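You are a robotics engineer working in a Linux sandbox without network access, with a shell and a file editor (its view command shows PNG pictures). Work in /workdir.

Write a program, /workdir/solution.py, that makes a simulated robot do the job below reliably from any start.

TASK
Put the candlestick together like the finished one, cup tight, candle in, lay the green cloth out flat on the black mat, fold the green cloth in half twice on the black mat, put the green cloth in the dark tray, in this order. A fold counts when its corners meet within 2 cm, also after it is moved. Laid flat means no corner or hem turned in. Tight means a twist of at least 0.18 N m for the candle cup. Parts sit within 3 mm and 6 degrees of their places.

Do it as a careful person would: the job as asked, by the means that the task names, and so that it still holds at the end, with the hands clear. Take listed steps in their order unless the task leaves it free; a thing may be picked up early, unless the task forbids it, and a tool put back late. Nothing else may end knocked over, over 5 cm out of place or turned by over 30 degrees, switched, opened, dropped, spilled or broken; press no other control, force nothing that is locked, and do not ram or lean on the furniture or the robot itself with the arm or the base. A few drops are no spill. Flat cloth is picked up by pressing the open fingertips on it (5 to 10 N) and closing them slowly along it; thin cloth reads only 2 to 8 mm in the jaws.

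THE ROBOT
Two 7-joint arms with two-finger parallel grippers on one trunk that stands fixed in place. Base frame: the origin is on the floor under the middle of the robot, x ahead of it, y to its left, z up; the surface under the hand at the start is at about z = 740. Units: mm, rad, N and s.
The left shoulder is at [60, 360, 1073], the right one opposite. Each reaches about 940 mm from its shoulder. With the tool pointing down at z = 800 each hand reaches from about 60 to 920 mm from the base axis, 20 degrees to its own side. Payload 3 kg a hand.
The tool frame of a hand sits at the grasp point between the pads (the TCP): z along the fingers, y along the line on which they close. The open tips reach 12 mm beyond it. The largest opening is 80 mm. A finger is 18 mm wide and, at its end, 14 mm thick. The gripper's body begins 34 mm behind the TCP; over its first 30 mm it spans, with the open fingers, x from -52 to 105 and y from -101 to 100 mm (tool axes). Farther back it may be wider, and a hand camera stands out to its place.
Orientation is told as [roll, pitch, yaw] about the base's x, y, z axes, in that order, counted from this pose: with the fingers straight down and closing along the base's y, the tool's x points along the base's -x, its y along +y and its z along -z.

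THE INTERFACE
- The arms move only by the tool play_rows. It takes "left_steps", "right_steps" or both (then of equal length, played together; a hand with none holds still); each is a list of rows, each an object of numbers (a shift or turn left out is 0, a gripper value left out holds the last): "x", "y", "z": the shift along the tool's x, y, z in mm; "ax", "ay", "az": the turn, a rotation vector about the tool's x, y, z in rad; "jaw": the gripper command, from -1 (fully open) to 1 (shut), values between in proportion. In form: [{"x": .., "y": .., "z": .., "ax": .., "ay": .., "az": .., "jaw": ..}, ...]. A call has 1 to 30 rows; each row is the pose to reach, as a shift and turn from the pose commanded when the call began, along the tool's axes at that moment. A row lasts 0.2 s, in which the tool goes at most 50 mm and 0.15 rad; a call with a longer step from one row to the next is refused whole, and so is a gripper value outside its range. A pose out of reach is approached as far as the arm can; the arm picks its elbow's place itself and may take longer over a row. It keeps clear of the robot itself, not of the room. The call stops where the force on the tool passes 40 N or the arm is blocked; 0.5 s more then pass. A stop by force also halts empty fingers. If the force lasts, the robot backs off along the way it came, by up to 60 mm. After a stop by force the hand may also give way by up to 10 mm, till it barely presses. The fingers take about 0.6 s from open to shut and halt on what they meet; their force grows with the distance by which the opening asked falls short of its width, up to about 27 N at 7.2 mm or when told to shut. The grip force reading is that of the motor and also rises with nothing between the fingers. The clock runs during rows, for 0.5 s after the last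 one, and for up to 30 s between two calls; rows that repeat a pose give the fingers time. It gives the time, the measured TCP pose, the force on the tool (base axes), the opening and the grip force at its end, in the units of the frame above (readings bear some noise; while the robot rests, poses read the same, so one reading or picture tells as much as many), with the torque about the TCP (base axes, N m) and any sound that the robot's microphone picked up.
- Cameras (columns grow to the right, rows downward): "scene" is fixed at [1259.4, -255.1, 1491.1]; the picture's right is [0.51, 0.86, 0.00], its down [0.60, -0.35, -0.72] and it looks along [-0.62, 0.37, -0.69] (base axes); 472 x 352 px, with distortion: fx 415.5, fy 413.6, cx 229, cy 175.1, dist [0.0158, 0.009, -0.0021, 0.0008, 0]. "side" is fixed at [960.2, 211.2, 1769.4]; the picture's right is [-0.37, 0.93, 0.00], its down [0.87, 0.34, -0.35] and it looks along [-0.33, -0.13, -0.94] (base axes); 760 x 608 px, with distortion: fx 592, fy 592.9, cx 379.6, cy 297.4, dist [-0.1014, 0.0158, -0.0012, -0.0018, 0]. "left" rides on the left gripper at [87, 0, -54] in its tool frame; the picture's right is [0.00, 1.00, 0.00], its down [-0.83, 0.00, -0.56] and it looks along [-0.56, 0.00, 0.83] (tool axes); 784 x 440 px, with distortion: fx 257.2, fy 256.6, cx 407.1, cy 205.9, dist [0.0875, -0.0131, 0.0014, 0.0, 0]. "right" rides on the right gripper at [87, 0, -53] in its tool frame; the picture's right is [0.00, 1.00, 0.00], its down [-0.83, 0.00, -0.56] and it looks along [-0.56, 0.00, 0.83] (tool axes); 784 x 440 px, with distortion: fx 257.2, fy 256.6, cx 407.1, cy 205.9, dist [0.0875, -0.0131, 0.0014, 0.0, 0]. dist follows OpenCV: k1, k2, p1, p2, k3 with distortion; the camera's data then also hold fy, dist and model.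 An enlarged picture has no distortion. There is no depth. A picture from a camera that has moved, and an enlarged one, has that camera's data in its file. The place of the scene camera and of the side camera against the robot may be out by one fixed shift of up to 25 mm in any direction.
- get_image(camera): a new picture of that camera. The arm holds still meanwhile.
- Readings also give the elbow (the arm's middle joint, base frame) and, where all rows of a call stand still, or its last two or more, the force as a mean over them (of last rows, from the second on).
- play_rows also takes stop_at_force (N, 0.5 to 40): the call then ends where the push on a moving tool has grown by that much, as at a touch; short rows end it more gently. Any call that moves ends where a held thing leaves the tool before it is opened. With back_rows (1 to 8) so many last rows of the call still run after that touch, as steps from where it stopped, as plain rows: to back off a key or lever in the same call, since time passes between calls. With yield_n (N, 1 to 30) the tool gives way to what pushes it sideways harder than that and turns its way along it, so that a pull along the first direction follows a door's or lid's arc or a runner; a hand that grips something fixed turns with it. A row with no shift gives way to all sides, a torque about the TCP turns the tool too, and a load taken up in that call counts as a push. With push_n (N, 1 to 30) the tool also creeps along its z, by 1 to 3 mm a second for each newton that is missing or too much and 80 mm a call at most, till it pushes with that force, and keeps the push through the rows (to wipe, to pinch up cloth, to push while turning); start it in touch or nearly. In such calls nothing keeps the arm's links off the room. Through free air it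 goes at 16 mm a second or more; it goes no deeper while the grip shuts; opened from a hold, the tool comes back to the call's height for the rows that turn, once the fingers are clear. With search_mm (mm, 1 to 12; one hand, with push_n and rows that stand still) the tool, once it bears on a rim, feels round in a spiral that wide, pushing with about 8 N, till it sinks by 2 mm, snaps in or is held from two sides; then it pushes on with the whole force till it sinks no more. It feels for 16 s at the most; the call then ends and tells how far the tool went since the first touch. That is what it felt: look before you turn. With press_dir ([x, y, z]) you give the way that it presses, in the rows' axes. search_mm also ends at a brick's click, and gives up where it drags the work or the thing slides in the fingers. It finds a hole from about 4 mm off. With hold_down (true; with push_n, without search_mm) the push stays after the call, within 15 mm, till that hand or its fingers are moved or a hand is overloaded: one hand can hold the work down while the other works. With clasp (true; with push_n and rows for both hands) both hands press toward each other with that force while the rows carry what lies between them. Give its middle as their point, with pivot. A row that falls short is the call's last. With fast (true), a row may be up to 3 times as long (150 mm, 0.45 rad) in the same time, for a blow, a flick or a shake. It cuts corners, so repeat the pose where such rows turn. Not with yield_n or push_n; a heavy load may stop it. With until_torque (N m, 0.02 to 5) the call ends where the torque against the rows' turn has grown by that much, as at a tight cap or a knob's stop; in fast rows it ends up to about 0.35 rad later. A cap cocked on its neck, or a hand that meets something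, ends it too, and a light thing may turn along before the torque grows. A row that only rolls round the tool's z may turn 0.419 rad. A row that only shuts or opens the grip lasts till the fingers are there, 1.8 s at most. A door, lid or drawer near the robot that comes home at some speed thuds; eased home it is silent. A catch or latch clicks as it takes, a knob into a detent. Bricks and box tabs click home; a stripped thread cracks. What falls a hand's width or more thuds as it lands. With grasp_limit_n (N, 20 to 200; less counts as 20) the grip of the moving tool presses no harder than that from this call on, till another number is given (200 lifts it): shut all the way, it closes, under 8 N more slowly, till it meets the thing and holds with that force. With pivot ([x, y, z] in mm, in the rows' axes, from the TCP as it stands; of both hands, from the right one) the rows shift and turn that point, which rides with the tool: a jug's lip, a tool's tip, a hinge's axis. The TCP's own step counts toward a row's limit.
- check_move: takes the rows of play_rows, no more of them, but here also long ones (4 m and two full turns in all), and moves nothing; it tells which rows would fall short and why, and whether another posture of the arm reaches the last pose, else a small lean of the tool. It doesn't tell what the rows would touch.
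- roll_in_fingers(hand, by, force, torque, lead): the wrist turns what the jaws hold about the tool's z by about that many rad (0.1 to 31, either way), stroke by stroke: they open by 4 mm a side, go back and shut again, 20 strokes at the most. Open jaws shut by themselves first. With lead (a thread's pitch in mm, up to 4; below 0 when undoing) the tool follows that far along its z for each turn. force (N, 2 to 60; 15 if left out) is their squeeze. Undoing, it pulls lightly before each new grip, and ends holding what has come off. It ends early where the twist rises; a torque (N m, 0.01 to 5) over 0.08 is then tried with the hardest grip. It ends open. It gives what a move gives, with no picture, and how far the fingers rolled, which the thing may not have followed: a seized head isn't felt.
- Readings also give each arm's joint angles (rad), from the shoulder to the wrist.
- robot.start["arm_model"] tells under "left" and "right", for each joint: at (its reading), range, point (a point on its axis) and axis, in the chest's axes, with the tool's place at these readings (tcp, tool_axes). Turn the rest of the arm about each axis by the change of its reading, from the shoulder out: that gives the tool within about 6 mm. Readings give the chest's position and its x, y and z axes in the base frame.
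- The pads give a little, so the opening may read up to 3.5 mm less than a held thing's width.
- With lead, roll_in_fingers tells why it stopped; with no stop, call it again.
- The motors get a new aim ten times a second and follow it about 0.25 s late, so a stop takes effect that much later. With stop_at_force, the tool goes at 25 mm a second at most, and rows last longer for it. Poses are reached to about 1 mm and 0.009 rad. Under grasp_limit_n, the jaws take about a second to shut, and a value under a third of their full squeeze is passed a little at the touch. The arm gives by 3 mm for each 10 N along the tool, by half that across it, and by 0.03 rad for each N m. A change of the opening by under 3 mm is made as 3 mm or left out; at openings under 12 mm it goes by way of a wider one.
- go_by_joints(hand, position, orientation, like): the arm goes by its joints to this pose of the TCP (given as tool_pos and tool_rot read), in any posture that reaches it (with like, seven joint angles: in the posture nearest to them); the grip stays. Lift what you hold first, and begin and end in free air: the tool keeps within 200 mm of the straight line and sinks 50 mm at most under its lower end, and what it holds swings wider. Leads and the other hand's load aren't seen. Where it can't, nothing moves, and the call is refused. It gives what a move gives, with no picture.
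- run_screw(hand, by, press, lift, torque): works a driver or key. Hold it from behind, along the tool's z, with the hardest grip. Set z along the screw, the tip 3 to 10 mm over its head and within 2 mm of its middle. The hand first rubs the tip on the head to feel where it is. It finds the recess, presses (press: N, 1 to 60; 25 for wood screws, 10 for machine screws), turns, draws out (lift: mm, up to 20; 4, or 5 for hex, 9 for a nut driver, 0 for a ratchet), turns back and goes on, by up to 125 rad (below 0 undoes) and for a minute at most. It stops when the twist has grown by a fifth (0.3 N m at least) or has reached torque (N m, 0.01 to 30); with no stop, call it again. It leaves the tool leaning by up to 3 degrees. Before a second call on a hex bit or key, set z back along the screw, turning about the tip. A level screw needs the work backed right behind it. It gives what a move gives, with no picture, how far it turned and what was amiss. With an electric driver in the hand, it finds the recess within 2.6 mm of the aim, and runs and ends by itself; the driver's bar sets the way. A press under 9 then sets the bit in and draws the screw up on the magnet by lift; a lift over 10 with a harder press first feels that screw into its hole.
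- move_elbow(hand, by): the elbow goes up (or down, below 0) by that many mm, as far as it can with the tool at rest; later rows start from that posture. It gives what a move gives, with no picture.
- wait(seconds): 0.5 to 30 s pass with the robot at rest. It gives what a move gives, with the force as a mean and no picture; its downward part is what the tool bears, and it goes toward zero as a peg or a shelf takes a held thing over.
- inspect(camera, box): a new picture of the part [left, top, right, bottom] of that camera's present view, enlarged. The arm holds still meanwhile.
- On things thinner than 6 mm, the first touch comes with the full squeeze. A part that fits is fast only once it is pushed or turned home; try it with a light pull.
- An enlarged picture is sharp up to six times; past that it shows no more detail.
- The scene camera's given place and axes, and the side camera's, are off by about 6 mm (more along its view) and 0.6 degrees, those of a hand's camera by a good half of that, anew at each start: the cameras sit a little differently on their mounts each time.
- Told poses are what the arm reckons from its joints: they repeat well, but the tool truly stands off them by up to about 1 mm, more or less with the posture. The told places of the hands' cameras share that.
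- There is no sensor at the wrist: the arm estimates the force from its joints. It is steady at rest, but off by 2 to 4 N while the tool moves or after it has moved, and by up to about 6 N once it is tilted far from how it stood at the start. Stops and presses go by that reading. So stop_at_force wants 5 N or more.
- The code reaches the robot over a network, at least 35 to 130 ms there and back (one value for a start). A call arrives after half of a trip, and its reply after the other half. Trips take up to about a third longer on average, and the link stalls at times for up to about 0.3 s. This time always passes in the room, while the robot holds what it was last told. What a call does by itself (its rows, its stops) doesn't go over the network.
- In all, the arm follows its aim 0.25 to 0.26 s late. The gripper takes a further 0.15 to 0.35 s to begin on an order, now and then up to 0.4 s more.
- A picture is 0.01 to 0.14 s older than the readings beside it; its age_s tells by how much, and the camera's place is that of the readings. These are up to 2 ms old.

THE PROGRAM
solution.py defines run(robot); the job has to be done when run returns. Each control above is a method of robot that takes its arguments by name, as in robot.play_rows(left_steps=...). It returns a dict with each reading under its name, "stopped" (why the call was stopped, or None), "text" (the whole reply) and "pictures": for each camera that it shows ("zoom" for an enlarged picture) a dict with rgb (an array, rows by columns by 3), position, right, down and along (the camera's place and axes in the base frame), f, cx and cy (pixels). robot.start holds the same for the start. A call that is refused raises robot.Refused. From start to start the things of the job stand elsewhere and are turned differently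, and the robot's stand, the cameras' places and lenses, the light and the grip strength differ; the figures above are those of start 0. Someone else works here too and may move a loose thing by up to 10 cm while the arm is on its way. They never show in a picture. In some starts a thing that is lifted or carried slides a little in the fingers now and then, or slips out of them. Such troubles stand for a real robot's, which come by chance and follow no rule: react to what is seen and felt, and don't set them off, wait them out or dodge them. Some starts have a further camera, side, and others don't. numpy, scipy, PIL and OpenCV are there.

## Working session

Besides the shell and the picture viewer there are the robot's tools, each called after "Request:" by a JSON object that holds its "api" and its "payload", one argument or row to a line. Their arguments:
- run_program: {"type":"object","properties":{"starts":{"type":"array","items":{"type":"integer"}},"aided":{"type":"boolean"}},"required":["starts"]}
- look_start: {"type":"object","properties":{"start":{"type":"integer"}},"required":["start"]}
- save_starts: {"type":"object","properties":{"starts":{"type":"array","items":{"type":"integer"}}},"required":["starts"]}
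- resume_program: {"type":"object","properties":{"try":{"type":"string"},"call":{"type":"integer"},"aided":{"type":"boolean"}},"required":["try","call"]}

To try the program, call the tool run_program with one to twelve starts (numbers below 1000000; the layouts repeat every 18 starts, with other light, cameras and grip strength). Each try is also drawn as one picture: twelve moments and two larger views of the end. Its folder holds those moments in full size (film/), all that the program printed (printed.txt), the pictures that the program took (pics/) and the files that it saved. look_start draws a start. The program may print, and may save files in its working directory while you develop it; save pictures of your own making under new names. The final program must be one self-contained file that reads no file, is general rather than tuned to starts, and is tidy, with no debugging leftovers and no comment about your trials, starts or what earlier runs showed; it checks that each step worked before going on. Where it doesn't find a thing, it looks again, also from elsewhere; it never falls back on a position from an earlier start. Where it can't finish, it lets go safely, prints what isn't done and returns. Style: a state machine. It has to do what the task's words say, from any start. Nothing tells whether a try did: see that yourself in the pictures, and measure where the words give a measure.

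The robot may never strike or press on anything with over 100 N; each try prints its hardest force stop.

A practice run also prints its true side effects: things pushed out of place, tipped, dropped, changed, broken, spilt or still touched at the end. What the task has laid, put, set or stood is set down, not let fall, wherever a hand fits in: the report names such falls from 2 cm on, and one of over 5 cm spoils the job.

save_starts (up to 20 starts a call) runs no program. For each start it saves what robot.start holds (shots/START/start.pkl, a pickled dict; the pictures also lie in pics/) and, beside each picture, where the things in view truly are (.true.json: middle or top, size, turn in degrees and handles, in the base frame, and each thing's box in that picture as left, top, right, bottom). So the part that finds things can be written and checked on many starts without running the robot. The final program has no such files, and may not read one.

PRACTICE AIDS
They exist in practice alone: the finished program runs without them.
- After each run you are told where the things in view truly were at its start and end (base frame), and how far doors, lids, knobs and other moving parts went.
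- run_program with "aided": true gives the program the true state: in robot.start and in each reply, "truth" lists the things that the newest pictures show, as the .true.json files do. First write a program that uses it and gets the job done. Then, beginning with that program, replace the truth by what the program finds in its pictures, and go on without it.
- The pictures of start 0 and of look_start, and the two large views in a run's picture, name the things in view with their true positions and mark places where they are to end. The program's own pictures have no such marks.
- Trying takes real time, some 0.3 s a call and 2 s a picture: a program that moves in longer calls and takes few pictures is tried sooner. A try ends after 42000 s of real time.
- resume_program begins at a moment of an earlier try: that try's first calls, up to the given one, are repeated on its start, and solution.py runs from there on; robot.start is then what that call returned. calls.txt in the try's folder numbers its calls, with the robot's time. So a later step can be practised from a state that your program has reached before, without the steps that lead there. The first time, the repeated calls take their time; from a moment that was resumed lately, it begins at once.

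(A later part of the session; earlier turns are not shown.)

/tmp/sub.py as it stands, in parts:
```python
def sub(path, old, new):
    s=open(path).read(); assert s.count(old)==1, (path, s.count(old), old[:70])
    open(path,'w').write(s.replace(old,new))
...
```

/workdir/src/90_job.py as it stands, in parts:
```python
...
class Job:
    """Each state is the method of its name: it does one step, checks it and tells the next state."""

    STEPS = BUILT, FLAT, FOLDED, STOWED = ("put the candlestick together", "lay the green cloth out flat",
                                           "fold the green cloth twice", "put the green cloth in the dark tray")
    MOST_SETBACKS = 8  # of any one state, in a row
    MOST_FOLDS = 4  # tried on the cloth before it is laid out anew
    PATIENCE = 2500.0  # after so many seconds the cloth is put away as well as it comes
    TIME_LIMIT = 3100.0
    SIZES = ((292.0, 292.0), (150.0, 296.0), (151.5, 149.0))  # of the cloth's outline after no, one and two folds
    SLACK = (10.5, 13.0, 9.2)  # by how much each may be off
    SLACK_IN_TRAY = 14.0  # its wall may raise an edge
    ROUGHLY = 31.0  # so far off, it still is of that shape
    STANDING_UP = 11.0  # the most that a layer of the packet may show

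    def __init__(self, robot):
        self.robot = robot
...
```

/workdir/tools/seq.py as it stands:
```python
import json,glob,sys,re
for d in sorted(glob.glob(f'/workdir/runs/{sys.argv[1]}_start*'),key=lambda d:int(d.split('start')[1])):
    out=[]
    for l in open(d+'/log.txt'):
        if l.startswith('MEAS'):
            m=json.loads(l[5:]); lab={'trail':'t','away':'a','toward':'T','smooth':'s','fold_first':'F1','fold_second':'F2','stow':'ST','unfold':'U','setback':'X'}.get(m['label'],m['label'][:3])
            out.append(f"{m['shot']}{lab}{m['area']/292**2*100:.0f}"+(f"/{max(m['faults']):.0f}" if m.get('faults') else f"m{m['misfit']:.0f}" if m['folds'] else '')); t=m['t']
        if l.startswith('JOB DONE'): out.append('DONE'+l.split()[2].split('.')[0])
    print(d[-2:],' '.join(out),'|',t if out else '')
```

```bash
cd /workdir; sed -n 250,340p src/70_cloth.py; cat tools/build.py
```

```text
    def pair_up(self, shape, pairs):
        """Grips for both hands on the best pair of tips that they can take together; the pairs come with a cost."""
        options = functools.cache(lambda hand, k: self.grips_on(hand, shape, tips[k]))
        tips = [tip for _, left, right in pairs for tip in (left, right)]
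        number = {id(tip): k for k, tip in enumerate(tips)}
        choices = []
        for cost, left, right in sorted(pairs, key=lambda pair: pair[0])[:14]:
            across = unit(left.point - right.point)
            for both in itertools.product(options("left", number[id(left)]), options("right", number[id(right)])):
                askew = sum(0.01 * grip.inset * abs(grip.inward @ across) - 0.05 * side * grip.pose.axes[:2, 0] @ across
                            for grip, side in zip(both, (1, -1)))
                choices.append((cost + askew + both[0].cost + both[1].cost, dict(zip(HANDS, both)), (left, right)))
        asked = 0
        for _, grips, chosen in sorted(choices, key=lambda choice: choice[0]):
            yaws, span = self.hanging(grips)
            lines = [self.line(self.bench.mat.centre[0] + x, 330.0, span, yaws) for x in (-150.0, 60.0)]
            opening = max(grip.opening for grip in grips.values())
            if (all(yaw_allowed(hand, pose) for poses in lines for hand, pose in poses.items())
                    and gap_between_hands({hand: grip.pose for hand, grip in grips.items()}, opening) > 18.0
                    and gap_between_hands(lines[0], 0.0) > 18.0):
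                if self.can_reach(grips, lines[:1]):
                    return grips, chosen
                asked += 1
                if asked > 10:
                    break
        return None, None

    def stretch(self, x, due, yaws):
        """Move the hands apart till the cloth between them is taut.  Tells the span that leaves it just slack."""
        arms = self.arms

        def span():
            return arms.pose("left").point[1] - arms.pose("right").point[1]

        before = span()
        for _ in range(2):
            stopped = arms.follow({hand: [pose] for hand, pose in self.line(x, 330.0, due + 78.0, yaws).items()},
                                  step=5.0, stop_at_force=5.0)
            if not all(self.holds(hand) for hand in HANDS):
                raise Setback("the cloth slipped out of the fingers")
            if not stopped or span() > min(before + 8.0, due - 10.0):
                break
        return span() - 6.0 * bool(stopped)

    @property
    def before_table(self):
        return self.bench.mat.corners()[:, 0].min() - 80.0

    def spread(self, grips, tips):
        """Hold the cloth up with both hands, stretch it and lay it down.

        Two corners of one hem are laid down toward the robot, which leaves the cloth flat.  Anything else is drawn
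        in over the table's edge, which strokes out the corners that hang free and leaves them within reach."""
        arms, bench = self.arms, self.bench
        middle, out = bench.mat.centre[0], self.before_table
        self.pinch(grips)
        yaws, span = self.hanging(grips)
        lifted = {hand: self.reaching(hand, at(grip.pose.point, bench.mat_z + 170.0), grip.pose.yaw)
                  for hand, grip in grips.items()}
        self.carry_both([lifted, self.line(middle - 100.0, 330.0, span, yaws)], 40.0)
        due = CLOTH_SIDE - sum(grip.inset for grip in grips.values())
        span = self.stretch(middle - 100.0, due, yaws)
        hem = min(tip.likeness for tip in tips) > 0.45 and abs(span - due) < 20.0
        self.turn_over = hem and not self.turn_over
        near, tuck = bench.mat.corners()[[0, 3], 0].max() + 14.0, self.TUCK + min(tip.depth for tip in tips)
        if self.turn_over:
            end = near + tuck
            self.carry_both([self.line(end + 295.0, 290.0, span, yaws)], 30.0)
            stops = ((265, 245), (205, 205), (50, 62), (0, 24))
            self.carry_both([self.line(end + x, height, span, yaws) for x, height in stops], 35.0)
            self.release(HANDS, widest=40.0, hover=5.0, stroke=(-45.0, 0.0, 2.0))
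        else:
            end = near + CLOTH_SIDE - tuck + 22.0
            self.carry_both([self.line(out, 330.0, span, yaws)], 30.0)
            stops = ((out, 120), (out + 90, 80), (end - 40, 40), (end, 26))
            self.carry_both([self.line(x, height, span, yaws) for x, height in stops], 35.0)
            self.release(HANDS, widest=32.0, hover=6.0, stroke=(45.0, 0.0, 2.0))
        self.let_go = [(arms.aim[hand].point[:2], tip.likeness) for hand, tip in zip(HANDS, tips)]

    def pairs(self, shape, tips):
        """Pairs of places to hold the cloth up by, with their costs: the best are the two ends of one hem."""
        def worth(tip):
            return max([tip.likeness] + [0.75 * was for place, was in self.let_go if norm(place - tip.point) < 70.0])

        def along_side(tip, other):
            return float((tip.sides @ unit(other.point - tip.point)).max() > 0.95) * min(1.0, worth(tip) + 0.3)

        couples = [(-worth(one) - worth(other), one, other) for one, other in itertools.combinations(tips, 2)]
        couples += [(-1.2 * tip.likeness, tip, end) for tip in tips if tip.likeness > 0.6 for end in shape.hem_ends(tip)]
        pairs = []
        for cost, one, other in couples:
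import sys,glob
parts=sorted(glob.glob('/workdir/src/*.py'))+[f'/workdir/dev/{a}.py' for a in sys.argv[1:]]
s=''.join(open(p).read().rstrip('\n')+'\n\n\n' for p in parts).rstrip('\n')+'\n'
compile(s,'solution.py','exec')
open('/workdir/solution.py','w').write(s); print(len(s.split('\n')),'lines')

import symtable,builtins
_src=open('/workdir/solution.py').read(); _t=symtable.symtable(_src,'s','exec')
_top={s.get_name() for s in _t.get_symbols() if s.is_assigned() or s.is_imported() or s.is_namespace()}|set(dir(builtins))
def _walk(t):
    for s in t.get_symbols():
        if s.is_referenced() and s.is_global() and s.get_name() not in _top: print('UNDEFINED',s.get_name(),'in',t.get_name())
    for c in t.get_children(): _walk(c)
_walk(_t)
if 'run' not in _top: print('NO run')
```

```bash
cd /tmp/w; (HELD=2.5 timeout 280 python /workdir/tools/dry_job.py 1 0 2>&1 | cut -c1-200 | head -40) & (cd /tmp; mkdir -p w2; cd w2; HELD=3.9 timeout 280 python /workdir/tools/dry_job.py 0 5 2>&1 | cut -c1-200 | tail -30 > /tmp/w2/out.txt); wait; cat /tmp/w2/out.txt
```

```text
CLOTH open_further 38
CLOTH open_further 67
CLOTH fold_first 99
CLOTH fold_second 130
FOLD_SECOND: the left hand has not got both layers
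CLOTH open_further 191
CLOTH open_further 221
CLOTH fold_first 252
CLOTH fold_second 284
FOLD_SECOND: the left hand has not got both layers
CLOTH open_further 344
CLOTH open_further 375
CLOTH fold_first 406
CLOTH fold_second 437
FOLD_SECOND: the left hand has not got both layers
CLOTH open_further 498
CLOTH open_further 529
CLOTH fold_first 560
CLOTH fold_second 591
FOLD_SECOND: the left hand has not got both layers
CLOTH open_further 651
CLOTH open_further 682
CLOTH fold_first 713
CLOTH fold_second 744
FOLD_SECOND: the left hand has not got both layers
CLOTH open_further 805
CLOTH open_further 836
CLOTH fold_first 867
CLOTH fold_second 898
FOLD_SECOND: the left hand has not got both layers
CLOTH open_further 959
CLOTH open_further 989
CLOTH fold_first 1020
CLOTH fold_second 1052
FOLD_SECOND: the left hand has not got both layers
CLOTH open_further 1112
CLOTH open_further 1143
CLOTH fold_first 1174
CLOTH fold_second 1205
FOLD_SECOND: the left hand has not got both layers
CLOTH open_further 318
CLOTH open_further 348
CLOTH fold_first 379
CLOTH fold_second 410
CLOTH stow 466
CLOTH open_further 517
CLOTH open_further 547
CLOTH fold_first 578
CLOTH fold_second 609
CLOTH stow 665
5 4 sim 690 calls 410 cpu 68 site [ 605.  -390.1] [0, 28, 54, 104, 120, 131, 146] {}
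```

```bash
cd /workdir; python - <<'E'
exec(open('/workdir/tools/sub.py').read())
sub('src/90_job.py','PATIENCE = 2500.0','PATIENCE = 2700.0')
sub('src/90_job.py','TIME_LIMIT = 3100.0','TIME_LIMIT = 3300.0')
E
rm -rf /tmp/src_049; cp -r src /tmp/src_049; python tools/build.py lib dbg stick1 logged; cat dev/logged.py
```

```text
2859 lines
def cloth_report(job,spy,label):
    s=job.shape; t=spy.truth.get('green cloth',{}); P,g=s.meeting_points(); sides=np.linalg.norm(P-np.roll(P,-1,0),axis=1)
    log('MEAS',json.dumps(dict(label=label,n=spy.n,shot=_shots[0],t=spy.clock,folds=job.folds,sides=sides.round(1).tolist(),gaps=g.round(1).tolist(),area=round(s.area),pts=P.round(1).tolist(),misfit=round(s.misfit(job.SIZES[job.folds]),1),faults=s.corner_faults().round(1).tolist() if s.area>.9*292**2 else None,corners=t.get('own_corners'),open=t.get('lies_open'))))
import json
def watched(robot):
    spy=Spy(robot); job=Job(spy); watch_stick(spy,job.stick); watch_cloth(spy); last=['']
    su=job.cloth.standing_up
    def su2(s): r=su(s); log('STANDING',round(r,1)); return r
    job.cloth.standing_up=su2
    def hook(name):
        f=getattr(job,name)
        def g():
            log('STATE',name,'t',spy.clock,'rt',round(_time.time()-_T0))
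            try: r=f()
            except Exception as e:
                log('SETBACK',name,e,'' if isinstance(e,Setback) else _tb.format_exc()); last[0]='setback'; raise
            if name=='survey': b=job.bench; log('mat',b.mat,{h:np.r_[e[:3],e[3:]*1000] for h,e in b.arms.camera_error.items()}); log('table',b.table_z,b.tray)
            if name in('judge_open_cloth','judge_strip','judge_packet'): cloth_report(job,spy,last[0])
            elif name!='put_cloth_down': last[0]=name if name!='spread' else 'trail' if not job.cloth.areas else 'toward' if job.cloth.turn_over else 'away'
            job.cloth.label=last[0]
            return r
        setattr(job,name,g)
    for s in State:
        if s is not State.END: hook(s.name.lower())
    return spy,job
def run(robot):
    spy,job=watched(robot)
    try: job.run()
    finally: log('JOB END',spy.clock,job.done)
```

Request:
{"api": "run_program", "payload": {
  "starts": [84,85,86,87,88,89,90,91,92,93,94,95]
}}

```text
start 84: the program ran to its end; ended at 3304 s after 1647 calls; force stops 4, the hardest at 58 N; side effects: none; picture: runs/049_start84/film.png
truly, at the start (base frame, mm): candlestick foot middle [766.0, -157.0, 810.0], turned -87.0 degrees; brass ball middle [634.0, -148.0, 753.0], turned -105.0 degrees; brass stem middle [685.0, -225.0, 765.0], turned -117.0 degrees; brass collar middle [865.0, -158.0, 748.0], turned -96.0 degrees; drip pan middle [594.0, -220.0, 748.0], turned -107.0 degrees; red candle middle [857.0, -235.0, 790.0], turned -98.0 degrees; candle cup middle [746.0, -240.0, 758.0], turned 168.0 degrees; green cloth middle [759.0, 109.0, 764.0], its own corners [[753.0, 122.0, 743.0], [726.0, 14.0, 744.0], [723.0, 123.0, 762.0], [767.0, 234.0, 743.0]], 20%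 lying open; black mat top [760.0, 90.0, 742.0], turned -90.0 degrees; dark tray top [755.0, 400.0, 745.0], turned -90.0 degrees; brass finial middle [655.0, -815.0, 759.0], turned 180.0 degrees; brass finial middle [655.0, -880.0, 759.0], turned 180.0 degrees; gong beam middle [686.0, -625.0, 749.0], turned -90.0 degrees; small mallet middle [745.0, -850.0, 764.0], turned -90.0 degrees; mallet stand middle [745.0, -850.0, 752.0], turned -90.0 degrees
truly, at the end (base frame, mm): candlestick foot middle [623.0, -389.0, 810.0], turned -130.0 degrees; brass ball middle [624.0, -390.0, 781.0], turned -148.0 degrees; brass stem middle [623.0, -389.0, 819.0], turned -160.0 degrees; brass collar middle [624.0, -389.0, 852.0], turned -138.0 degrees; drip pan middle [624.0, -389.0, 868.0], turned -144.0 degrees; red candle middle [624.0, -389.0, 935.0], turned -91.0 degrees; candle cup middle [623.0, -389.0, 889.0], turned 134.0 degrees; green cloth middle [749.0, 88.0, 744.0], its own corners [[896.0, -59.0, 744.0], [886.0, 222.0, 757.0], [605.0, 238.0, 748.0], [612.0, -52.0, 756.0]], 97% lying open; black mat top [760.0, 90.0, 742.0], turned -90.0 degrees; dark tray top [755.0, 400.0, 745.0], turned -90.0 degrees; mallet rest middle [700.0, -382.0, 768.0], turned -90.0 degrees; mallet rest middle [700.0, -438.0, 768.0], turned -90.0 degrees; dark tray middle [755.0, 400.0, 752.0], turned -90.0 degrees; red crest middle [772.0, -410.0, 771.0], turned -90.0 degrees; gong post middle [850.0, -382.0, 857.0], turned -90.0 degrees; gong post middle [850.0, -438.0, 857.0], turned -90.0 degrees
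PUT_IN_CANDLE: the candle slipped out of the fingers
FOLD_SECOND: the left hand has not got both layers
UNFOLD: the left hand was stopped on its way
UNFOLD: the left hand was stopped on its way
SPREAD: the fingers closed on nothing
SPREAD: the fingers closed on nothing
FOLD_SECOND: the left hand has not got both layers
UNFOLD: the left hand was stopped on its way
FOLD_SECOND: the left hand has not got both layers
UNFOLD: the left hand was stopped on its way
Not done as asked: fold the green cloth twice; put the green cloth in the dark tray.

start 85: the program ran to its end; ended at 1083 s after 603 calls; force stops 0; side effects: none; picture: runs/049_start85/film.png
truly, at the start (base frame, mm): candlestick foot middle [804.0, -170.0, 810.0], turned -92.0 degrees; brass ball middle [669.0, -159.0, 753.0], turned -75.0 degrees; brass stem middle [671.0, -225.0, 765.0], turned -83.0 degrees; brass collar middle [891.0, -147.0, 748.0], turned -86.0 degrees; drip pan middle [581.0, -137.0, 748.0], turned -91.0 degrees; red candle middle [891.0, -212.0, 790.0], turned -107.0 degrees; candle cup middle [733.0, -297.0, 758.0], turned -171.0 degrees; green cloth middle [759.0, 109.0, 764.0], its own corners [[753.0, 122.0, 743.0], [726.0, 14.0, 744.0], [723.0, 123.0, 762.0], [767.0, 234.0, 743.0]], 20% lying open; black mat top [760.0, 90.0, 742.0], turned -90.0 degrees; dark tray top [755.0, 400.0, 745.0], turned -90.0 degrees; mallet rest middle [700.0, -382.0, 768.0], turned -90.0 degrees; dark tray middle [755.0, 400.0, 752.0], turned -90.0 degrees; mallet rest middle [700.0, -438.0, 768.0], turned -90.0 degrees; red crest middle [772.0, -410.0, 771.0], turned -90.0 degrees; gong post middle [850.0, -382.0, 857.0], turned -90.0 degrees; drilled parts block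 middle [775.0, -410.0, 751.0], turned -90.0 degrees
truly, at the end (base frame, mm): candlestick foot middle [617.0, -388.0, 810.0], turned -141.0 degrees; brass ball middle [617.0, -388.0, 781.0], turned -124.0 degrees; brass stem middle [617.0, -388.0, 819.0], turned -130.0 degrees; brass collar middle [618.0, -388.0, 852.0], turned -135.0 degrees; drip pan middle [618.0, -388.0, 868.0], turned -140.0 degrees; red candle middle [618.0, -389.0, 935.0], turned -108.0 degrees; candle cup middle [617.0, -388.0, 889.0], turned -15.0 degrees; green cloth middle [752.0, 400.0, 749.0], its own corners [[696.0, 319.0, 750.0], [699.0, 316.0, 747.0], [704.0, 312.0, 746.0], [699.0, 321.0, 752.0]], 27% lying open; black mat top [760.0, 90.0, 742.0], turned -90.0 degrees; dark tray top [755.0, 400.0, 745.0], turned -90.0 degrees; mallet rest middle [700.0, -382.0, 768.0], turned -90.0 degrees; mallet rest middle [700.0, -438.0, 768.0], turned -90.0 degrees; dark tray middle [755.0, 400.0, 752.0], turned -90.0 degrees; red crest middle [772.0, -410.0, 771.0], turned -90.0 degrees; gong post middle [850.0, -382.0, 857.0], turned -90.0 degrees; gong post middle [850.0, -438.0, 857.0], turned -90.0 degrees

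start 86: the program ran to its end; ended at 2740 s after 1370 calls; force stops 0; side effects: none; picture: runs/049_start86/film.png
truly, at the start (base frame, mm): candlestick foot middle [772.0, -181.0, 810.0], turned -94.0 degrees; brass ball middle [666.0, -151.0, 753.0], turned -74.0 degrees; brass stem middle [707.0, -270.0, 765.0], turned -77.0 degrees; brass collar middle [910.0, -133.0, 748.0], turned -75.0 degrees; drip pan middle [627.0, -261.0, 748.0], turned -101.0 degrees; red candle middle [906.0, -226.0, 790.0], turned -92.0 degrees; candle cup middle [825.0, -271.0, 758.0], turned -173.0 degrees; green cloth middle [759.0, 109.0, 764.0], its own corners [[753.0, 122.0, 743.0], [726.0, 15.0, 744.0], [723.0, 123.0, 762.0], [767.0, 234.0, 743.0]], 20% lying open; black mat top [760.0, 90.0, 742.0], turned -90.0 degrees; dark tray top [755.0, 400.0, 745.0], turned -90.0 degrees; mallet rest middle [700.0, -382.0, 768.0], turned -90.0 degrees; gong post middle [850.0, -382.0, 857.0], turned -90.0 degrees; dark tray middle [755.0, 400.0, 752.0], turned -90.0 degrees; mallet rest middle [700.0, -438.0, 768.0], turned -90.0 degrees; red crest middle [772.0, -410.0, 771.0], turned -90.0 degrees; gong post middle [850.0, -438.0, 857.0], turned -90.0 degrees
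truly, at the end (base frame, mm): candlestick foot middle [623.0, -391.0, 810.0], turned -133.0 degrees; brass ball middle [623.0, -391.0, 781.0], turned -113.0 degrees; brass stem middle [623.0, -392.0, 819.0], turned -117.0 degrees; brass collar middle [623.0, -392.0, 852.0], turned -116.0 degrees; drip pan middle [623.0, -392.0, 868.0], turned -142.0 degrees; red candle middle [623.0, -392.0, 935.0], turned -91.0 degrees; candle cup middle [623.0, -391.0, 889.0], turned -128.0 degrees; green cloth middle [923.0, 169.0, 754.0], its own corners [[879.0, -1.0, 746.0], [949.0, 208.0, 743.0], [862.0, 282.0, 745.0], [947.0, 60.0, 744.0]], 32% lying open; black mat top [760.0, 90.0, 742.0], turned -90.0 degrees; dark tray top [755.0, 400.0, 745.0], turned -90.0 degrees; mallet rest middle [700.0, -382.0, 768.0], turned -90.0 degrees; mallet rest middle [700.0, -438.0, 768.0], turned -90.0 degrees; dark tray middle [755.0, 400.0, 752.0], turned -90.0 degrees; red crest middle [772.0, -410.0, 771.0], turned -90.0 degrees; gong post middle [850.0, -382.0, 857.0], turned -90.0 degrees; gong post middle [850.0, -438.0, 857.0], turned -90.0 degrees
SPREAD: the way down to the cloth was blocked
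SPREAD: the fingers closed on nothing
SPREAD: no part of the cloth can be pinched
SPREAD: no part of the cloth can be pinched
SPREAD: no part of the cloth can be pinched
SPREAD: no part of the cloth can be pinched
SPREAD: no part of the cloth can be pinched
SPREAD: no part of the cloth can be pinched
SPREAD: no part of the cloth can be pinched
SPREAD: no part of the cloth can be pinched
SPREAD: no part of the cloth can be pinched
Not done as asked: lay the green cloth out flat; fold the green cloth twice; put the green cloth in the dark tray.

start 87: the program ran to its end; ended at 881 s after 511 calls; force stops 0; side effects: none; picture: runs/049_start87/film.png
truly, at the start (base frame, mm): candlestick foot middle [796.0, -172.0, 810.0], turned -78.0 degrees; brass ball middle [636.0, -136.0, 753.0], turned -56.0 degrees; brass stem middle [693.0, -192.0, 765.0], turned -71.0 degrees; brass collar middle [886.0, -150.0, 748.0], turned -88.0 degrees; drip pan middle [607.0, -246.0, 748.0], turned -84.0 degrees; red candle middle [927.0, -195.0, 790.0], turned -111.0 degrees; candle cup middle [741.0, -301.0, 758.0], turned 141.0 degrees; green cloth middle [759.0, 109.0, 764.0], its own corners [[753.0, 122.0, 743.0], [726.0, 14.0, 744.0], [723.0, 123.0, 762.0], [767.0, 234.0, 743.0]], 20% lying open; black mat top [760.0, 90.0, 742.0], turned -90.0 degrees; dark tray top [755.0, 400.0, 745.0], turned -90.0 degrees; mallet rest middle [700.0, -382.0, 768.0], turned -90.0 degrees; gong post middle [850.0, -382.0, 857.0], turned -90.0 degrees; mallet rest middle [700.0, -438.0, 768.0], turned -90.0 degrees; red crest middle [772.0, -410.0, 771.0], turned -90.0 degrees; gong post middle [850.0, -438.0, 857.0], turned -90.0 degrees; drilled parts block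 middle [775.0, -410.0, 751.0], turned -90.0 degrees
truly, at the end (base frame, mm): candlestick foot middle [614.0, -393.0, 810.0], turned -92.0 degrees; brass ball middle [614.0, -393.0, 781.0], turned -69.0 degrees; brass stem middle [615.0, -393.0, 819.0], turned -84.0 degrees; brass collar middle [614.0, -393.0, 852.0], turned -102.0 degrees; drip pan middle [615.0, -393.0, 868.0], turned -94.0 degrees; red candle middle [615.0, -393.0, 935.0], turned -106.0 degrees; candle cup middle [614.0, -393.0, 889.0], turned -8.0 degrees; green cloth middle [750.0, 400.0, 749.0], its own corners [[696.0, 320.0, 752.0], [691.0, 319.0, 750.0], [695.0, 316.0, 750.0], [702.0, 316.0, 749.0]], 27% lying open; black mat top [760.0, 90.0, 742.0], turned -90.0 degrees; dark tray top [755.0, 400.0, 745.0], turned -90.0 degrees; mallet rest middle [700.0, -382.0, 768.0], turned -90.0 degrees; mallet rest middle [700.0, -438.0, 768.0], turned -90.0 degrees; dark tray middle [755.0, 400.0, 752.0], turned -90.0 degrees; red crest middle [772.0, -410.0, 771.0], turned -90.0 degrees; gong post middle [850.0, -382.0, 857.0], turned -90.0 degrees; gong post middle [850.0, -438.0, 857.0], turned -90.0 degrees

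start 88: the program ran to its end; ended at 705 s after 434 calls; force stops 0; side effects: none; picture: runs/049_start88/film.png
truly, at the start (base frame, mm): candlestick foot middle [798.0, -160.0, 810.0], turned -90.0 degrees; brass ball middle [655.0, -146.0, 753.0], turned -67.0 degrees; brass stem middle [701.0, -207.0, 765.0], turned -129.0 degrees; brass collar middle [894.0, -153.0, 748.0], turned -80.0 degrees; drip pan middle [622.0, -227.0, 748.0], turned -75.0 degrees; red candle middle [847.0, -261.0, 790.0], turned -97.0 degrees; candle cup middle [765.0, -287.0, 758.0], turned 163.0 degrees; green cloth middle [759.0, 109.0, 764.0], its own corners [[753.0, 122.0, 743.0], [726.0, 15.0, 744.0], [723.0, 123.0, 762.0], [767.0, 234.0, 743.0]], 20% lying open; black mat top [760.0, 90.0, 742.0], turned -90.0 degrees; dark tray top [755.0, 400.0, 745.0], turned -90.0 degrees; dark tray middle [755.0, 400.0, 752.0], turned -90.0 degrees; mallet rest middle [700.0, -382.0, 768.0], turned -90.0 degrees; mallet rest middle [700.0, -438.0, 768.0], turned -90.0 degrees; gong post middle [850.0, -382.0, 857.0], turned -90.0 degrees; red crest middle [772.0, -410.0, 771.0], turned -90.0 degrees; gong post middle [850.0, -438.0, 857.0], turned -90.0 degrees
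truly, at the end (base frame, mm): candlestick foot middle [614.0, -389.0, 810.0], turned -94.0 degrees; brass ball middle [614.0, -389.0, 781.0], turned -72.0 degrees; brass stem middle [614.0, -389.0, 819.0], turned -134.0 degrees; brass collar middle [614.0, -389.0, 852.0], turned -86.0 degrees; drip pan middle [614.0, -389.0, 868.0], turned -79.0 degrees; red candle middle [614.0, -389.0, 935.0], turned -97.0 degrees; candle cup middle [614.0, -389.0, 889.0], turned -86.0 degrees; green cloth middle [761.0, 396.0, 749.0], its own corners [[726.0, 305.0, 746.0], [722.0, 306.0, 749.0], [718.0, 307.0, 752.0], [722.0, 307.0, 754.0]], 27% lying open; black mat top [760.0, 90.0, 742.0], turned -90.0 degrees; dark tray top [755.0, 400.0, 745.0], turned -90.0 degrees; mallet rest middle [700.0, -382.0, 768.0], turned -90.0 degrees; mallet rest middle [700.0, -438.0, 768.0], turned -90.0 degrees; dark tray middle [755.0, 400.0, 752.0], turned -90.0 degrees; red crest middle [772.0, -410.0, 771.0], turned -90.0 degrees; gong post middle [850.0, -382.0, 857.0], turned -90.0 degrees; gong post middle [850.0, -438.0, 857.0], turned -90.0 degrees

start 89: the program ran to its end; ended at 1016 s after 566 calls; force stops 0; side effects: none; picture: runs/049_start89/film.png
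truly, at the start (base frame, mm): candlestick foot middle [754.0, -175.0, 810.0], turned -92.0 degrees; brass ball middle [647.0, -148.0, 753.0], turned -115.0 degrees; brass stem middle [739.0, -258.0, 765.0], turned -55.0 degrees; brass collar middle [915.0, -144.0, 748.0], turned -90.0 degrees; drip pan middle [646.0, -239.0, 748.0], turned -66.0 degrees; red candle middle [804.0, -272.0, 790.0], turned -94.0 degrees; candle cup middle [722.0, -312.0, 758.0], turned -148.0 degrees; green cloth middle [759.0, 109.0, 764.0], its own corners [[753.0, 122.0, 743.0], [726.0, 14.0, 744.0], [723.0, 123.0, 762.0], [767.0, 234.0, 743.0]], 20% lying open; black mat top [760.0, 90.0, 742.0], turned -90.0 degrees; dark tray top [755.0, 400.0, 745.0], turned -90.0 degrees; mallet rest middle [700.0, -382.0, 768.0], turned -90.0 degrees; mallet rest middle [700.0, -438.0, 768.0], turned -90.0 degrees; dark tray middle [755.0, 400.0, 752.0], turned -90.0 degrees; red crest middle [772.0, -410.0, 771.0], turned -90.0 degrees; gong post middle [850.0, -382.0, 857.0], turned -90.0 degrees; drilled parts block middle [775.0, -410.0, 751.0], turned -90.0 degrees
truly, at the end (base frame, mm): candlestick foot middle [617.0, -388.0, 810.0], turned -140.0 degrees; brass ball middle [617.0, -388.0, 781.0], turned -168.0 degrees; brass stem middle [617.0, -388.0, 819.0], turned -103.0 degrees; brass collar middle [617.0, -389.0, 852.0], turned -133.0 degrees; drip pan middle [617.0, -388.0, 868.0], turned -120.0 degrees; red candle middle [617.0, -388.0, 935.0], turned -94.0 degrees; candle cup middle [617.0, -388.0, 889.0], turned 58.0 degrees; green cloth middle [757.0, 399.0, 749.0], its own corners [[708.0, 312.0, 750.0], [710.0, 320.0, 764.0], [719.0, 308.0, 749.0], [712.0, 311.0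, 749.0]], 27% lying open; black mat top [760.0, 90.0, 742.0], turned -90.0 degrees; dark tray top [755.0, 400.0, 745.0], turned -90.0 degrees; mallet rest middle [700.0, -382.0, 768.0], turned -90.0 degrees; mallet rest middle [700.0, -438.0, 768.0], turned -90.0 degrees; dark tray middle [755.0, 400.0, 752.0], turned -90.0 degrees; red crest middle [772.0, -410.0, 771.0], turned -90.0 degrees; gong post middle [850.0, -382.0, 857.0], turned -90.0 degrees; gong post middle [850.0, -438.0, 857.0], turned -90.0 degrees
THREAD_PART: the drip pan slipped out of the fingers

start 90: the program ran to its end; ended at 1002 s after 602 calls; force stops 0; side effects: none; picture: runs/049_start90/film.png
truly, at the start (base frame, mm): candlestick foot middle [786.0, -171.0, 810.0], turned -88.0 degrees; brass ball middle [637.0, -140.0, 753.0], turned -65.0 degrees; brass stem middle [710.0, -231.0, 765.0], turned -103.0 degrees; brass collar middle [877.0, -162.0, 748.0], turned -92.0 degrees; drip pan middle [631.0, -229.0, 748.0], turned -99.0 degrees; red candle middle [869.0, -250.0, 790.0], turned -60.0 degrees; candle cup middle [701.0, -284.0, 758.0], turned 167.0 degrees; green cloth middle [759.0, 109.0, 764.0], its own corners [[753.0, 122.0, 743.0], [726.0, 14.0, 744.0], [723.0, 123.0, 762.0], [767.0, 234.0, 743.0]], 20% lying open; black mat top [760.0, 90.0, 742.0], turned -90.0 degrees; dark tray top [755.0, 400.0, 745.0], turned -90.0 degrees; mallet rest middle [700.0, -382.0, 768.0], turned -90.0 degrees; mallet rest middle [700.0, -438.0, 768.0], turned -90.0 degrees; gong post middle [850.0, -382.0, 857.0], turned -90.0 degrees; red crest middle [772.0, -410.0, 771.0], turned -90.0 degrees; drilled parts block middle [775.0, -410.0, 751.0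], turned -90.0 degrees; gong post middle [850.0, -438.0, 857.0], turned -90.0 degrees
truly, at the end (base frame, mm): candlestick foot middle [616.0, -388.0, 810.0], turned -159.0 degrees; brass ball middle [616.0, -388.0, 781.0], turned -137.0 degrees; brass stem middle [616.0, -388.0, 819.0], turned -172.0 degrees; brass collar middle [616.0, -388.0, 852.0], turned -159.0 degrees; drip pan middle [616.0, -388.0, 868.0], turned -170.0 degrees; red candle middle [616.0, -388.0, 935.0], turned -61.0 degrees; candle cup middle [616.0, -388.0, 889.0], turned 116.0 degrees; green cloth middle [767.0, 391.0, 749.0], its own corners [[732.0, 302.0, 756.0], [735.0, 301.0, 750.0], [732.0, 299.0, 761.0], [732.0, 302.0, 757.0]], 26% lying open; black mat top [760.0, 90.0, 742.0], turned -90.0 degrees; dark tray top [755.0, 400.0, 745.0], turned -90.0 degrees; mallet rest middle [700.0, -382.0, 768.0], turned -90.0 degrees; mallet rest middle [700.0, -438.0, 768.0], turned -90.0 degrees; dark tray middle [755.0, 400.0, 752.0], turned -90.0 degrees; red crest middle [772.0, -410.0, 771.0], turned -90.0 degrees; gong post middle [850.0, -382.0, 857.0], turned -90.0 degrees; gong post middle [850.0, -438.0, 857.0], turned -90.0 degrees
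STAND_FOOT: the foot slipped out of the fingers
THREAD_PART: the collar is not where it was
THREAD_PART: the right hand was stopped

start 91: the program ran to its end; ended at 942 s after 468 calls; force stops 0; side effects: none; picture: runs/049_start91/film.png
truly, at the start (base frame, mm): candlestick foot middle [778.0, -172.0, 810.0], turned -103.0 degrees; brass ball middle [650.0, -143.0, 753.0], turned -101.0 degrees; brass stem middle [687.0, -215.0, 765.0], turned -78.0 degrees; brass collar middle [905.0, -157.0, 748.0], turned -72.0 degrees; drip pan middle [618.0, -212.0, 748.0], turned -103.0 degrees; red candle middle [770.0, -260.0, 790.0], turned -84.0 degrees; candle cup middle [784.0, -311.0, 758.0], turned -156.0 degrees; green cloth middle [759.0, 109.0, 764.0], its own corners [[753.0, 122.0, 743.0], [726.0, 14.0, 744.0], [723.0, 123.0, 762.0], [767.0, 234.0, 743.0]], 20% lying open; black mat top [760.0, 90.0, 742.0], turned -90.0 degrees; dark tray top [755.0, 400.0, 745.0], turned -90.0 degrees; mallet rest middle [700.0, -382.0, 768.0], turned -90.0 degrees; mallet rest middle [700.0, -438.0, 768.0], turned -90.0 degrees; gong post middle [850.0, -382.0, 857.0], turned -90.0 degrees; red crest middle [772.0, -410.0, 771.0], turned -90.0 degrees; gong post middle [850.0, -438.0, 857.0], turned -90.0 degrees; drilled parts block middle [775.0, -410.0, 751.0], turned -90.0 degrees
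truly, at the end (base frame, mm): candlestick foot middle [679.0, -221.0, 810.0], turned -73.0 degrees; brass ball middle [650.0, -143.0, 753.0], turned -101.0 degrees; brass stem middle [621.0, -168.0, 751.0], turned -126.0 degrees; brass collar middle [905.0, -157.0, 748.0], turned -72.0 degrees; drip pan middle [595.0, -209.0, 748.0], turned -97.0 degrees; red candle middle [918.0, -217.0, 751.0], turned -145.0 degrees; candle cup middle [784.0, -311.0, 758.0], turned -156.0 degrees; green cloth middle [759.0, 109.0, 764.0], its own corners [[753.0, 122.0, 743.0], [726.0, 14.0, 744.0], [723.0, 123.0, 762.0], [767.0, 234.0, 743.0]], 20% lying open; black mat top [760.0, 90.0, 742.0], turned -90.0 degrees; dark tray top [755.0, 400.0, 745.0], turned -90.0 degrees; mallet rest middle [700.0, -382.0, 768.0], turned -90.0 degrees; mallet rest middle [700.0, -438.0, 768.0], turned -90.0 degrees; dark tray middle [755.0, 400.0, 752.0], turned -90.0 degrees; red crest middle [772.0, -410.0, 771.0], turned -90.0 degrees; gong post middle [850.0, -382.0, 857.0], turned -90.0 degrees; gong post middle [850.0, -438.0, 857.0], turned -90.0 degrees
STAND_FOOT: the foot slipped out of the fingers
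FIND_PARTS: not to be seen: stem
FIND_PARTS: not to be seen: stem
FIND_PARTS: not to be seen: stem
FIND_PARTS: not to be seen: stem
FIND_PARTS: not to be seen: stem
FIND_PARTS: not to be seen: stem
FIND_PARTS: not to be seen: stem
FIND_PARTS: not to be seen: stem
FIND_PARTS: not to be seen: stem
Not done as asked: put the candlestick together; lay the green cloth out flat; fold the green cloth twice; put the green cloth in the dark tray.

start 92: the program ran to its end; ended at 883 s after 530 calls; force stops 0; side effects: none; picture: runs/049_start92/film.png
truly, at the start (base frame, mm): candlestick foot middle [761.0, -153.0, 810.0], turned -91.0 degrees; brass ball middle [630.0, -135.0, 753.0], turned -76.0 degrees; brass stem middle [751.0, -245.0, 765.0], turned -60.0 degrees; brass collar middle [903.0, -138.0, 748.0], turned -90.0 degrees; drip pan middle [645.0, -265.0, 748.0], turned -109.0 degrees; red candle middle [841.0, -257.0, 790.0], turned -95.0 degrees; candle cup middle [920.0, -277.0, 758.0], turned -178.0 degrees; green cloth middle [759.0, 109.0, 764.0], its own corners [[753.0, 122.0, 743.0], [726.0, 14.0, 744.0], [723.0, 123.0, 762.0], [767.0, 234.0, 743.0]], 20% lying open; black mat top [760.0, 90.0, 742.0], turned -90.0 degrees; dark tray top [755.0, 400.0, 745.0], turned -90.0 degrees; dark tray middle [755.0, 400.0, 752.0], turned -90.0 degrees; mallet rest middle [700.0, -382.0, 768.0], turned -90.0 degrees; mallet rest middle [700.0, -438.0, 768.0], turned -90.0 degrees; gong post middle [850.0, -382.0, 857.0], turned -90.0 degrees; red crest middle [772.0, -410.0, 771.0], turned -90.0 degrees; gong post middle [850.0, -438.0, 857.0], turned -90.0 degrees
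truly, at the end (base frame, mm): candlestick foot middle [613.0, -388.0, 810.0], turned -115.0 degrees; brass ball middle [613.0, -388.0, 781.0], turned -104.0 degrees; brass stem middle [613.0, -388.0, 819.0], turned -87.0 degrees; brass collar middle [612.0, -388.0, 852.0], turned -110.0 degrees; drip pan middle [613.0, -388.0, 868.0], turned -134.0 degrees; red candle middle [612.0, -388.0, 935.0], turned -94.0 degrees; candle cup middle [613.0, -388.0, 889.0], turned -66.0 degrees; green cloth middle [765.0, 389.0, 749.0], its own corners [[730.0, 298.0, 748.0], [737.0, 297.0, 746.0], [729.0, 297.0, 753.0], [725.0, 297.0, 750.0]], 26% lying open; black mat top [760.0, 90.0, 742.0], turned -90.0 degrees; dark tray top [755.0, 400.0, 745.0], turned -90.0 degrees; mallet rest middle [700.0, -382.0, 768.0], turned -90.0 degrees; mallet rest middle [700.0, -438.0, 768.0], turned -90.0 degrees; dark tray middle [755.0, 400.0, 752.0], turned -90.0 degrees; red crest middle [772.0, -410.0, 771.0], turned -90.0 degrees; gong post middle [850.0, -382.0, 857.0], turned -89.0 degrees; gong post middle [850.0, -438.0, 857.0], turned -90.0 degrees

start 93: the program ran to its end; ended at 3346 s after 1640 calls; force stops 0; side effects: none; picture: runs/049_start93/film.png
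truly, at the start (base frame, mm): candlestick foot middle [750.0, -54.0, 810.0], turned -89.0 degrees; brass ball middle [649.0, -52.0, 753.0], turned -109.0 degrees; brass stem middle [724.0, -202.0, 765.0], turned -60.0 degrees; brass collar middle [846.0, -50.0, 748.0], turned -106.0 degrees; drip pan middle [632.0, -158.0, 748.0], turned -112.0 degrees; red candle middle [894.0, -56.0, 790.0], turned -68.0 degrees; candle cup middle [754.0, -147.0, 758.0], turned -166.0 degrees; green cloth middle [759.0, 209.0, 764.0], its own corners [[753.0, 222.0, 743.0], [726.0, 115.0, 744.0], [723.0, 223.0, 762.0], [767.0, 334.0, 743.0]], 20% lying open; black mat top [760.0, 190.0, 742.0], turned -90.0 degrees; dark tray top [755.0, 500.0, 745.0], turned -90.0 degrees; mallet rest middle [700.0, -282.0, 768.0], turned -90.0 degrees; mallet rest middle [700.0, -338.0, 768.0], turned -90.0 degrees; red crest middle [772.0, -310.0, 771.0], turned -90.0 degrees; gong post middle [850.0, -282.0, 857.0], turned -90.0 degrees; drilled parts block middle [775.0, -310.0, 751.0], turned -90.0 degrees; gong post middle [850.0, -338.0, 857.0], turned -90.0 degrees
truly, at the end (base frame, mm): candlestick foot middle [609.0, -288.0, 810.0], turned -96.0 degrees; brass ball middle [609.0, -288.0, 781.0], turned -117.0 degrees; brass stem middle [610.0, -288.0, 819.0], turned -67.0 degrees; brass collar middle [609.0, -288.0, 852.0], turned -112.0 degrees; drip pan middle [609.0, -288.0, 868.0], turned -118.0 degrees; red candle middle [610.0, -289.0, 935.0], turned -68.0 degrees; candle cup middle [609.0, -288.0, 889.0], turned 178.0 degrees; green cloth middle [757.0, 498.0, 750.0], its own corners [[739.0, 400.0, 752.0], [726.0, 411.0, 758.0], [700.0, 416.0, 754.0], [699.0, 418.0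, 752.0]], 28% lying open; black mat top [760.0, 190.0, 742.0], turned -90.0 degrees; dark tray top [755.0, 500.0, 745.0], turned -90.0 degrees; mallet rest middle [700.0, -282.0, 768.0], turned -90.0 degrees; mallet rest middle [700.0, -338.0, 768.0], turned -90.0 degrees; dark tray middle [755.0, 500.0, 752.0], turned -90.0 degrees; red crest middle [772.0, -310.0, 771.0], turned -90.0 degrees; gong post middle [850.0, -282.0, 857.0], turned -90.0 degrees; gong post middle [850.0, -338.0, 857.0], turned -90.0 degrees
SPREAD: the fingers closed on nothing
SPREAD: the hands were stopped while they carried the cloth
FOLD_SECOND: the hands were stopped while they carried the cloth
Not done as asked: lay the green cloth out flat; fold the green cloth twice; put the green cloth in the dark tray.

start 94: the program ran to its end; ended at 776 s after 482 calls; force stops 0; side effects: none; picture: runs/049_start94/film.png
truly, at the start (base frame, mm): candlestick foot middle [802.0, -175.0, 810.0], turned -93.0 degrees; brass ball middle [597.0, -134.0, 753.0], turned -108.0 degrees; brass stem middle [730.0, -310.0, 765.0], turned -113.0 degrees; brass collar middle [882.0, -125.0, 748.0], turned -80.0 degrees; drip pan middle [675.0, -161.0, 748.0], turned -59.0 degrees; red candle middle [907.0, -193.0, 790.0], turned -119.0 degrees; candle cup middle [805.0, -271.0, 758.0], turned -169.0 degrees; green cloth middle [759.0, 109.0, 764.0], its own corners [[753.0, 122.0, 743.0], [726.0, 14.0, 744.0], [723.0, 123.0, 762.0], [767.0, 234.0, 743.0]], 20% lying open; black mat top [760.0, 90.0, 742.0], turned -90.0 degrees; dark tray top [755.0, 400.0, 745.0], turned -90.0 degrees; mallet rest middle [700.0, -382.0, 768.0], turned -90.0 degrees; mallet rest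 middle [700.0, -438.0, 768.0], turned -90.0 degrees; gong post middle [850.0, -382.0, 857.0], turned -90.0 degrees; dark tray middle [755.0, 400.0, 752.0], turned -90.0 degrees; red crest middle [772.0, -410.0, 771.0], turned -90.0 degrees; gong post middle [850.0, -438.0, 857.0], turned -90.0 degrees
truly, at the end (base frame, mm): candlestick foot middle [613.0, -388.0, 810.0], turned -108.0 degrees; brass ball middle [613.0, -388.0, 781.0], turned -126.0 degrees; brass stem middle [613.0, -388.0, 819.0], turned -130.0 degrees; brass collar middle [613.0, -388.0, 852.0], turned -96.0 degrees; drip pan middle [613.0, -388.0, 868.0], turned -78.0 degrees; red candle middle [613.0, -388.0, 935.0], turned -120.0 degrees; candle cup middle [613.0, -388.0, 889.0], turned 155.0 degrees; green cloth middle [748.0, 404.0, 749.0], its own corners [[687.0, 325.0, 748.0], [688.0, 324.0, 749.0], [693.0, 325.0, 751.0], [697.0, 319.0, 747.0]], 27% lying open; black mat top [760.0, 90.0, 742.0], turned -90.0 degrees; dark tray top [755.0, 400.0, 745.0], turned -90.0 degrees; mallet rest middle [700.0, -382.0, 768.0], turned -90.0 degrees; mallet rest middle [700.0, -438.0, 768.0], turned -90.0 degrees; dark tray middle [755.0, 400.0, 752.0], turned -90.0 degrees; red crest middle [772.0, -410.0, 771.0], turned -90.0 degrees; gong post middle [850.0, -382.0, 857.0], turned -90.0 degrees; gong post middle [850.0, -438.0, 857.0], turned -90.0 degrees
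STAND_FOOT: the foot is not where it was

start 95: the program ran to its end; ended at 759 s after 463 calls; force stops 0; side effects: none; picture: runs/049_start95/film.png
truly, at the start (base frame, mm): candlestick foot middle [792.0, -161.0, 810.0], turned -88.0 degrees; brass ball middle [597.0, -129.0, 753.0], turned -91.0 degrees; brass stem middle [744.0, -265.0, 765.0], turned -63.0 degrees; brass collar middle [886.0, -165.0, 748.0], turned -97.0 degrees; drip pan middle [641.0, -238.0, 748.0], turned -123.0 degrees; red candle middle [935.0, -218.0, 790.0], turned -104.0 degrees; candle cup middle [819.0, -266.0, 758.0], turned -153.0 degrees; green cloth middle [759.0, 109.0, 764.0], its own corners [[753.0, 122.0, 743.0], [726.0, 14.0, 744.0], [723.0, 123.0, 762.0], [767.0, 234.0, 743.0]], 20% lying open; black mat top [760.0, 90.0, 742.0], turned -90.0 degrees; dark tray top [755.0, 400.0, 745.0], turned -90.0 degrees; dark tray middle [755.0, 400.0, 752.0], turned -90.0 degrees; mallet rest middle [700.0, -382.0, 768.0], turned -90.0 degrees; mallet rest middle [700.0, -438.0, 768.0], turned -90.0 degrees; gong post middle [850.0, -382.0, 857.0], turned -90.0 degrees; red crest middle [772.0, -410.0, 771.0], turned -90.0 degrees
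truly, at the end (base frame, mm): candlestick foot middle [610.0, -389.0, 810.0], turned -101.0 degrees; brass ball middle [610.0, -389.0, 781.0], turned -104.0 degrees; brass stem middle [611.0, -389.0, 819.0], turned -76.0 degrees; brass collar middle [611.0, -389.0, 852.0], turned -110.0 degrees; drip pan middle [611.0, -389.0, 868.0], turned -136.0 degrees; red candle middle [611.0, -389.0, 935.0], turned -104.0 degrees; candle cup middle [610.0, -389.0, 889.0], turned -166.0 degrees; green cloth middle [749.0, 401.0, 749.0], its own corners [[697.0, 321.0, 761.0], [699.0, 316.0, 746.0], [693.0, 320.0, 746.0], [693.0, 318.0, 748.0]], 26% lying open; black mat top [760.0, 90.0, 742.0], turned -90.0 degrees; dark tray top [755.0, 400.0, 745.0], turned -90.0 degrees; mallet rest middle [700.0, -382.0, 768.0], turned -90.0 degrees; mallet rest middle [700.0, -438.0, 768.0], turned -90.0 degrees; dark tray middle [755.0, 400.0, 752.0], turned -90.0 degrees; red crest middle [772.0, -410.0, 771.0], turned -90.0 degrees; gong post middle [850.0, -382.0, 857.0], turned -90.0 degrees; gong post middle [850.0, -438.0, 857.0], turned -90.0 degrees
```

```bash
cd /workdir
python tools/seq.py 049 2>&1 | cut -c1-900
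```

```text
84 1jud20 2t33 3T52 4a100/11 5s100/11 6T100/12 7s100/8 8F150m7 9X46m53 10X46m52 11X46 12T48 13a89 14T100/8 15F152m13 16X52 17T54 18a53 19a57 20X57 21t37 22X41 23T34 24a35 25t27 26t36 27a44 28a43 29a52 30a44 31a53 32t32 33a47 34t33 35a49 36a83 37T97/19 38s97/15 39a97/18 40s98/15 41T97/19 42s97/14 43a99/10 44s98/13 45F151m12 46F229m37 47U29 48a41 49a50 50a34 51a29 52t39 53a56 54T87 55a99/17 56s99/10 57F153m22 58X50m33 59X50m32 60X50 61T55 62a54 63T60 64a49 65a100/24 66s101/24 67F153m28 68X51m34 69X51m34 70X51 71T55 72a99/10 73s100/8 | 3300.9
85 1jud20 2t41 3T89 4a88 5T99/11 6s100/14 7a100/6 8F152m6 9F227m11 10U33 11a74 12a101/22 13s102/6 14F152m3 15F226m5 16ST27m9 | 1081.0
86 1jud20 2t29 3a50 4t37 5a44 6t35 7t35 8a48 9t32 10X32 11t27 12a50 13t33 14a38 15t33 16a62 17a80 18T100/7 19F152m9 20F227m13 21U36 22X37 23t26 24t34 25t28 26t22 27t52 28a67 29T96/22 30a96/45 31a100/9 32s100/8 33F151m8 34F226m9 35U29 36a47 37t37 38a92/34 39s94/39 40T100/10 41s101/9 42F152m5 43F227m14 44U27 45t34 46a51 47a47 48a90 49T101/6 50F152m10 51F229m44 52U36 53a51 54t36 55a33 56X33 57X33 58X33 59X33 60X33 61X33 62X33 63X33 | 2735.1
87 1jud20 2t35 3a57 4t40 5T63 6a90 7T98/22 8s99/12 9a102/9 10s102/7 11F153m7 12F227m4 13ST27m6 | 879.3
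88 1jud20 2t34 3a87 4T101/9 5s102/5 6F152m5 7F227m4 8ST26m5 | 703.4
89 1jud20 2t38 3a77 4T83 5a90/39 6T91/19 7s90/26 8a90 9s91/22 10T98/8 11F152m5 12F227m5 13ST27m6 | 1014.3
90 1jud20 2t44 3T93/44 4s93/47 5a90/45 6s92/40 7T99/33 8a101/31 9a103/16 10s103/11 11F152m6 12F227m6 13ST27m8 | 999.7
91  | 
92 1jud20 2t31 3a63 4T98/15 5s100/11 6a101/7 7T98/14 8s99/8 9F151m8 10F227m5 11ST26m11 | 881.6
93 1jud20 2t37 3a70 4T83 5a99/8 6F152m12 7F227m11 8U37 9a44 10t35 11a51 12T55 13a43 14t27 15a65 16T82 17a89 18t30 19a47 20X46 21t33 22X26 23t25 24t35 25a73 26T95/30 27a97/14 28s98/14 29T88 30a99/14 31s100/12 32F152m12 33X20m41 34U21 35t24 36t26 37t30 38a56 39t24 40t33 41a75 42T97/21 43s97/14 44a102/4 45T89 46a88 47T97/31 48a94/28 49s94/28 50T98/13 51s99/13 52F152m7 53F227m3 54ST25m16 55U30 56a32 57t36 58a39 59t28 60a36 61t25 62t45 63a58 64t42 65a86 66T96/17 67s96/15 68F152m8 69F228m35 | 3286.9
94 1jud20 2t30 3a83 4T97/30 5s98/26 6a102/4 7F152m6 8F227m4 9ST27m10 | 774.1
95 1jud20 2t31 3a47 4t40 5a81 6T99/11 7s100/8 8F152m4 9F227m6 10ST27m10 | 757.0
```

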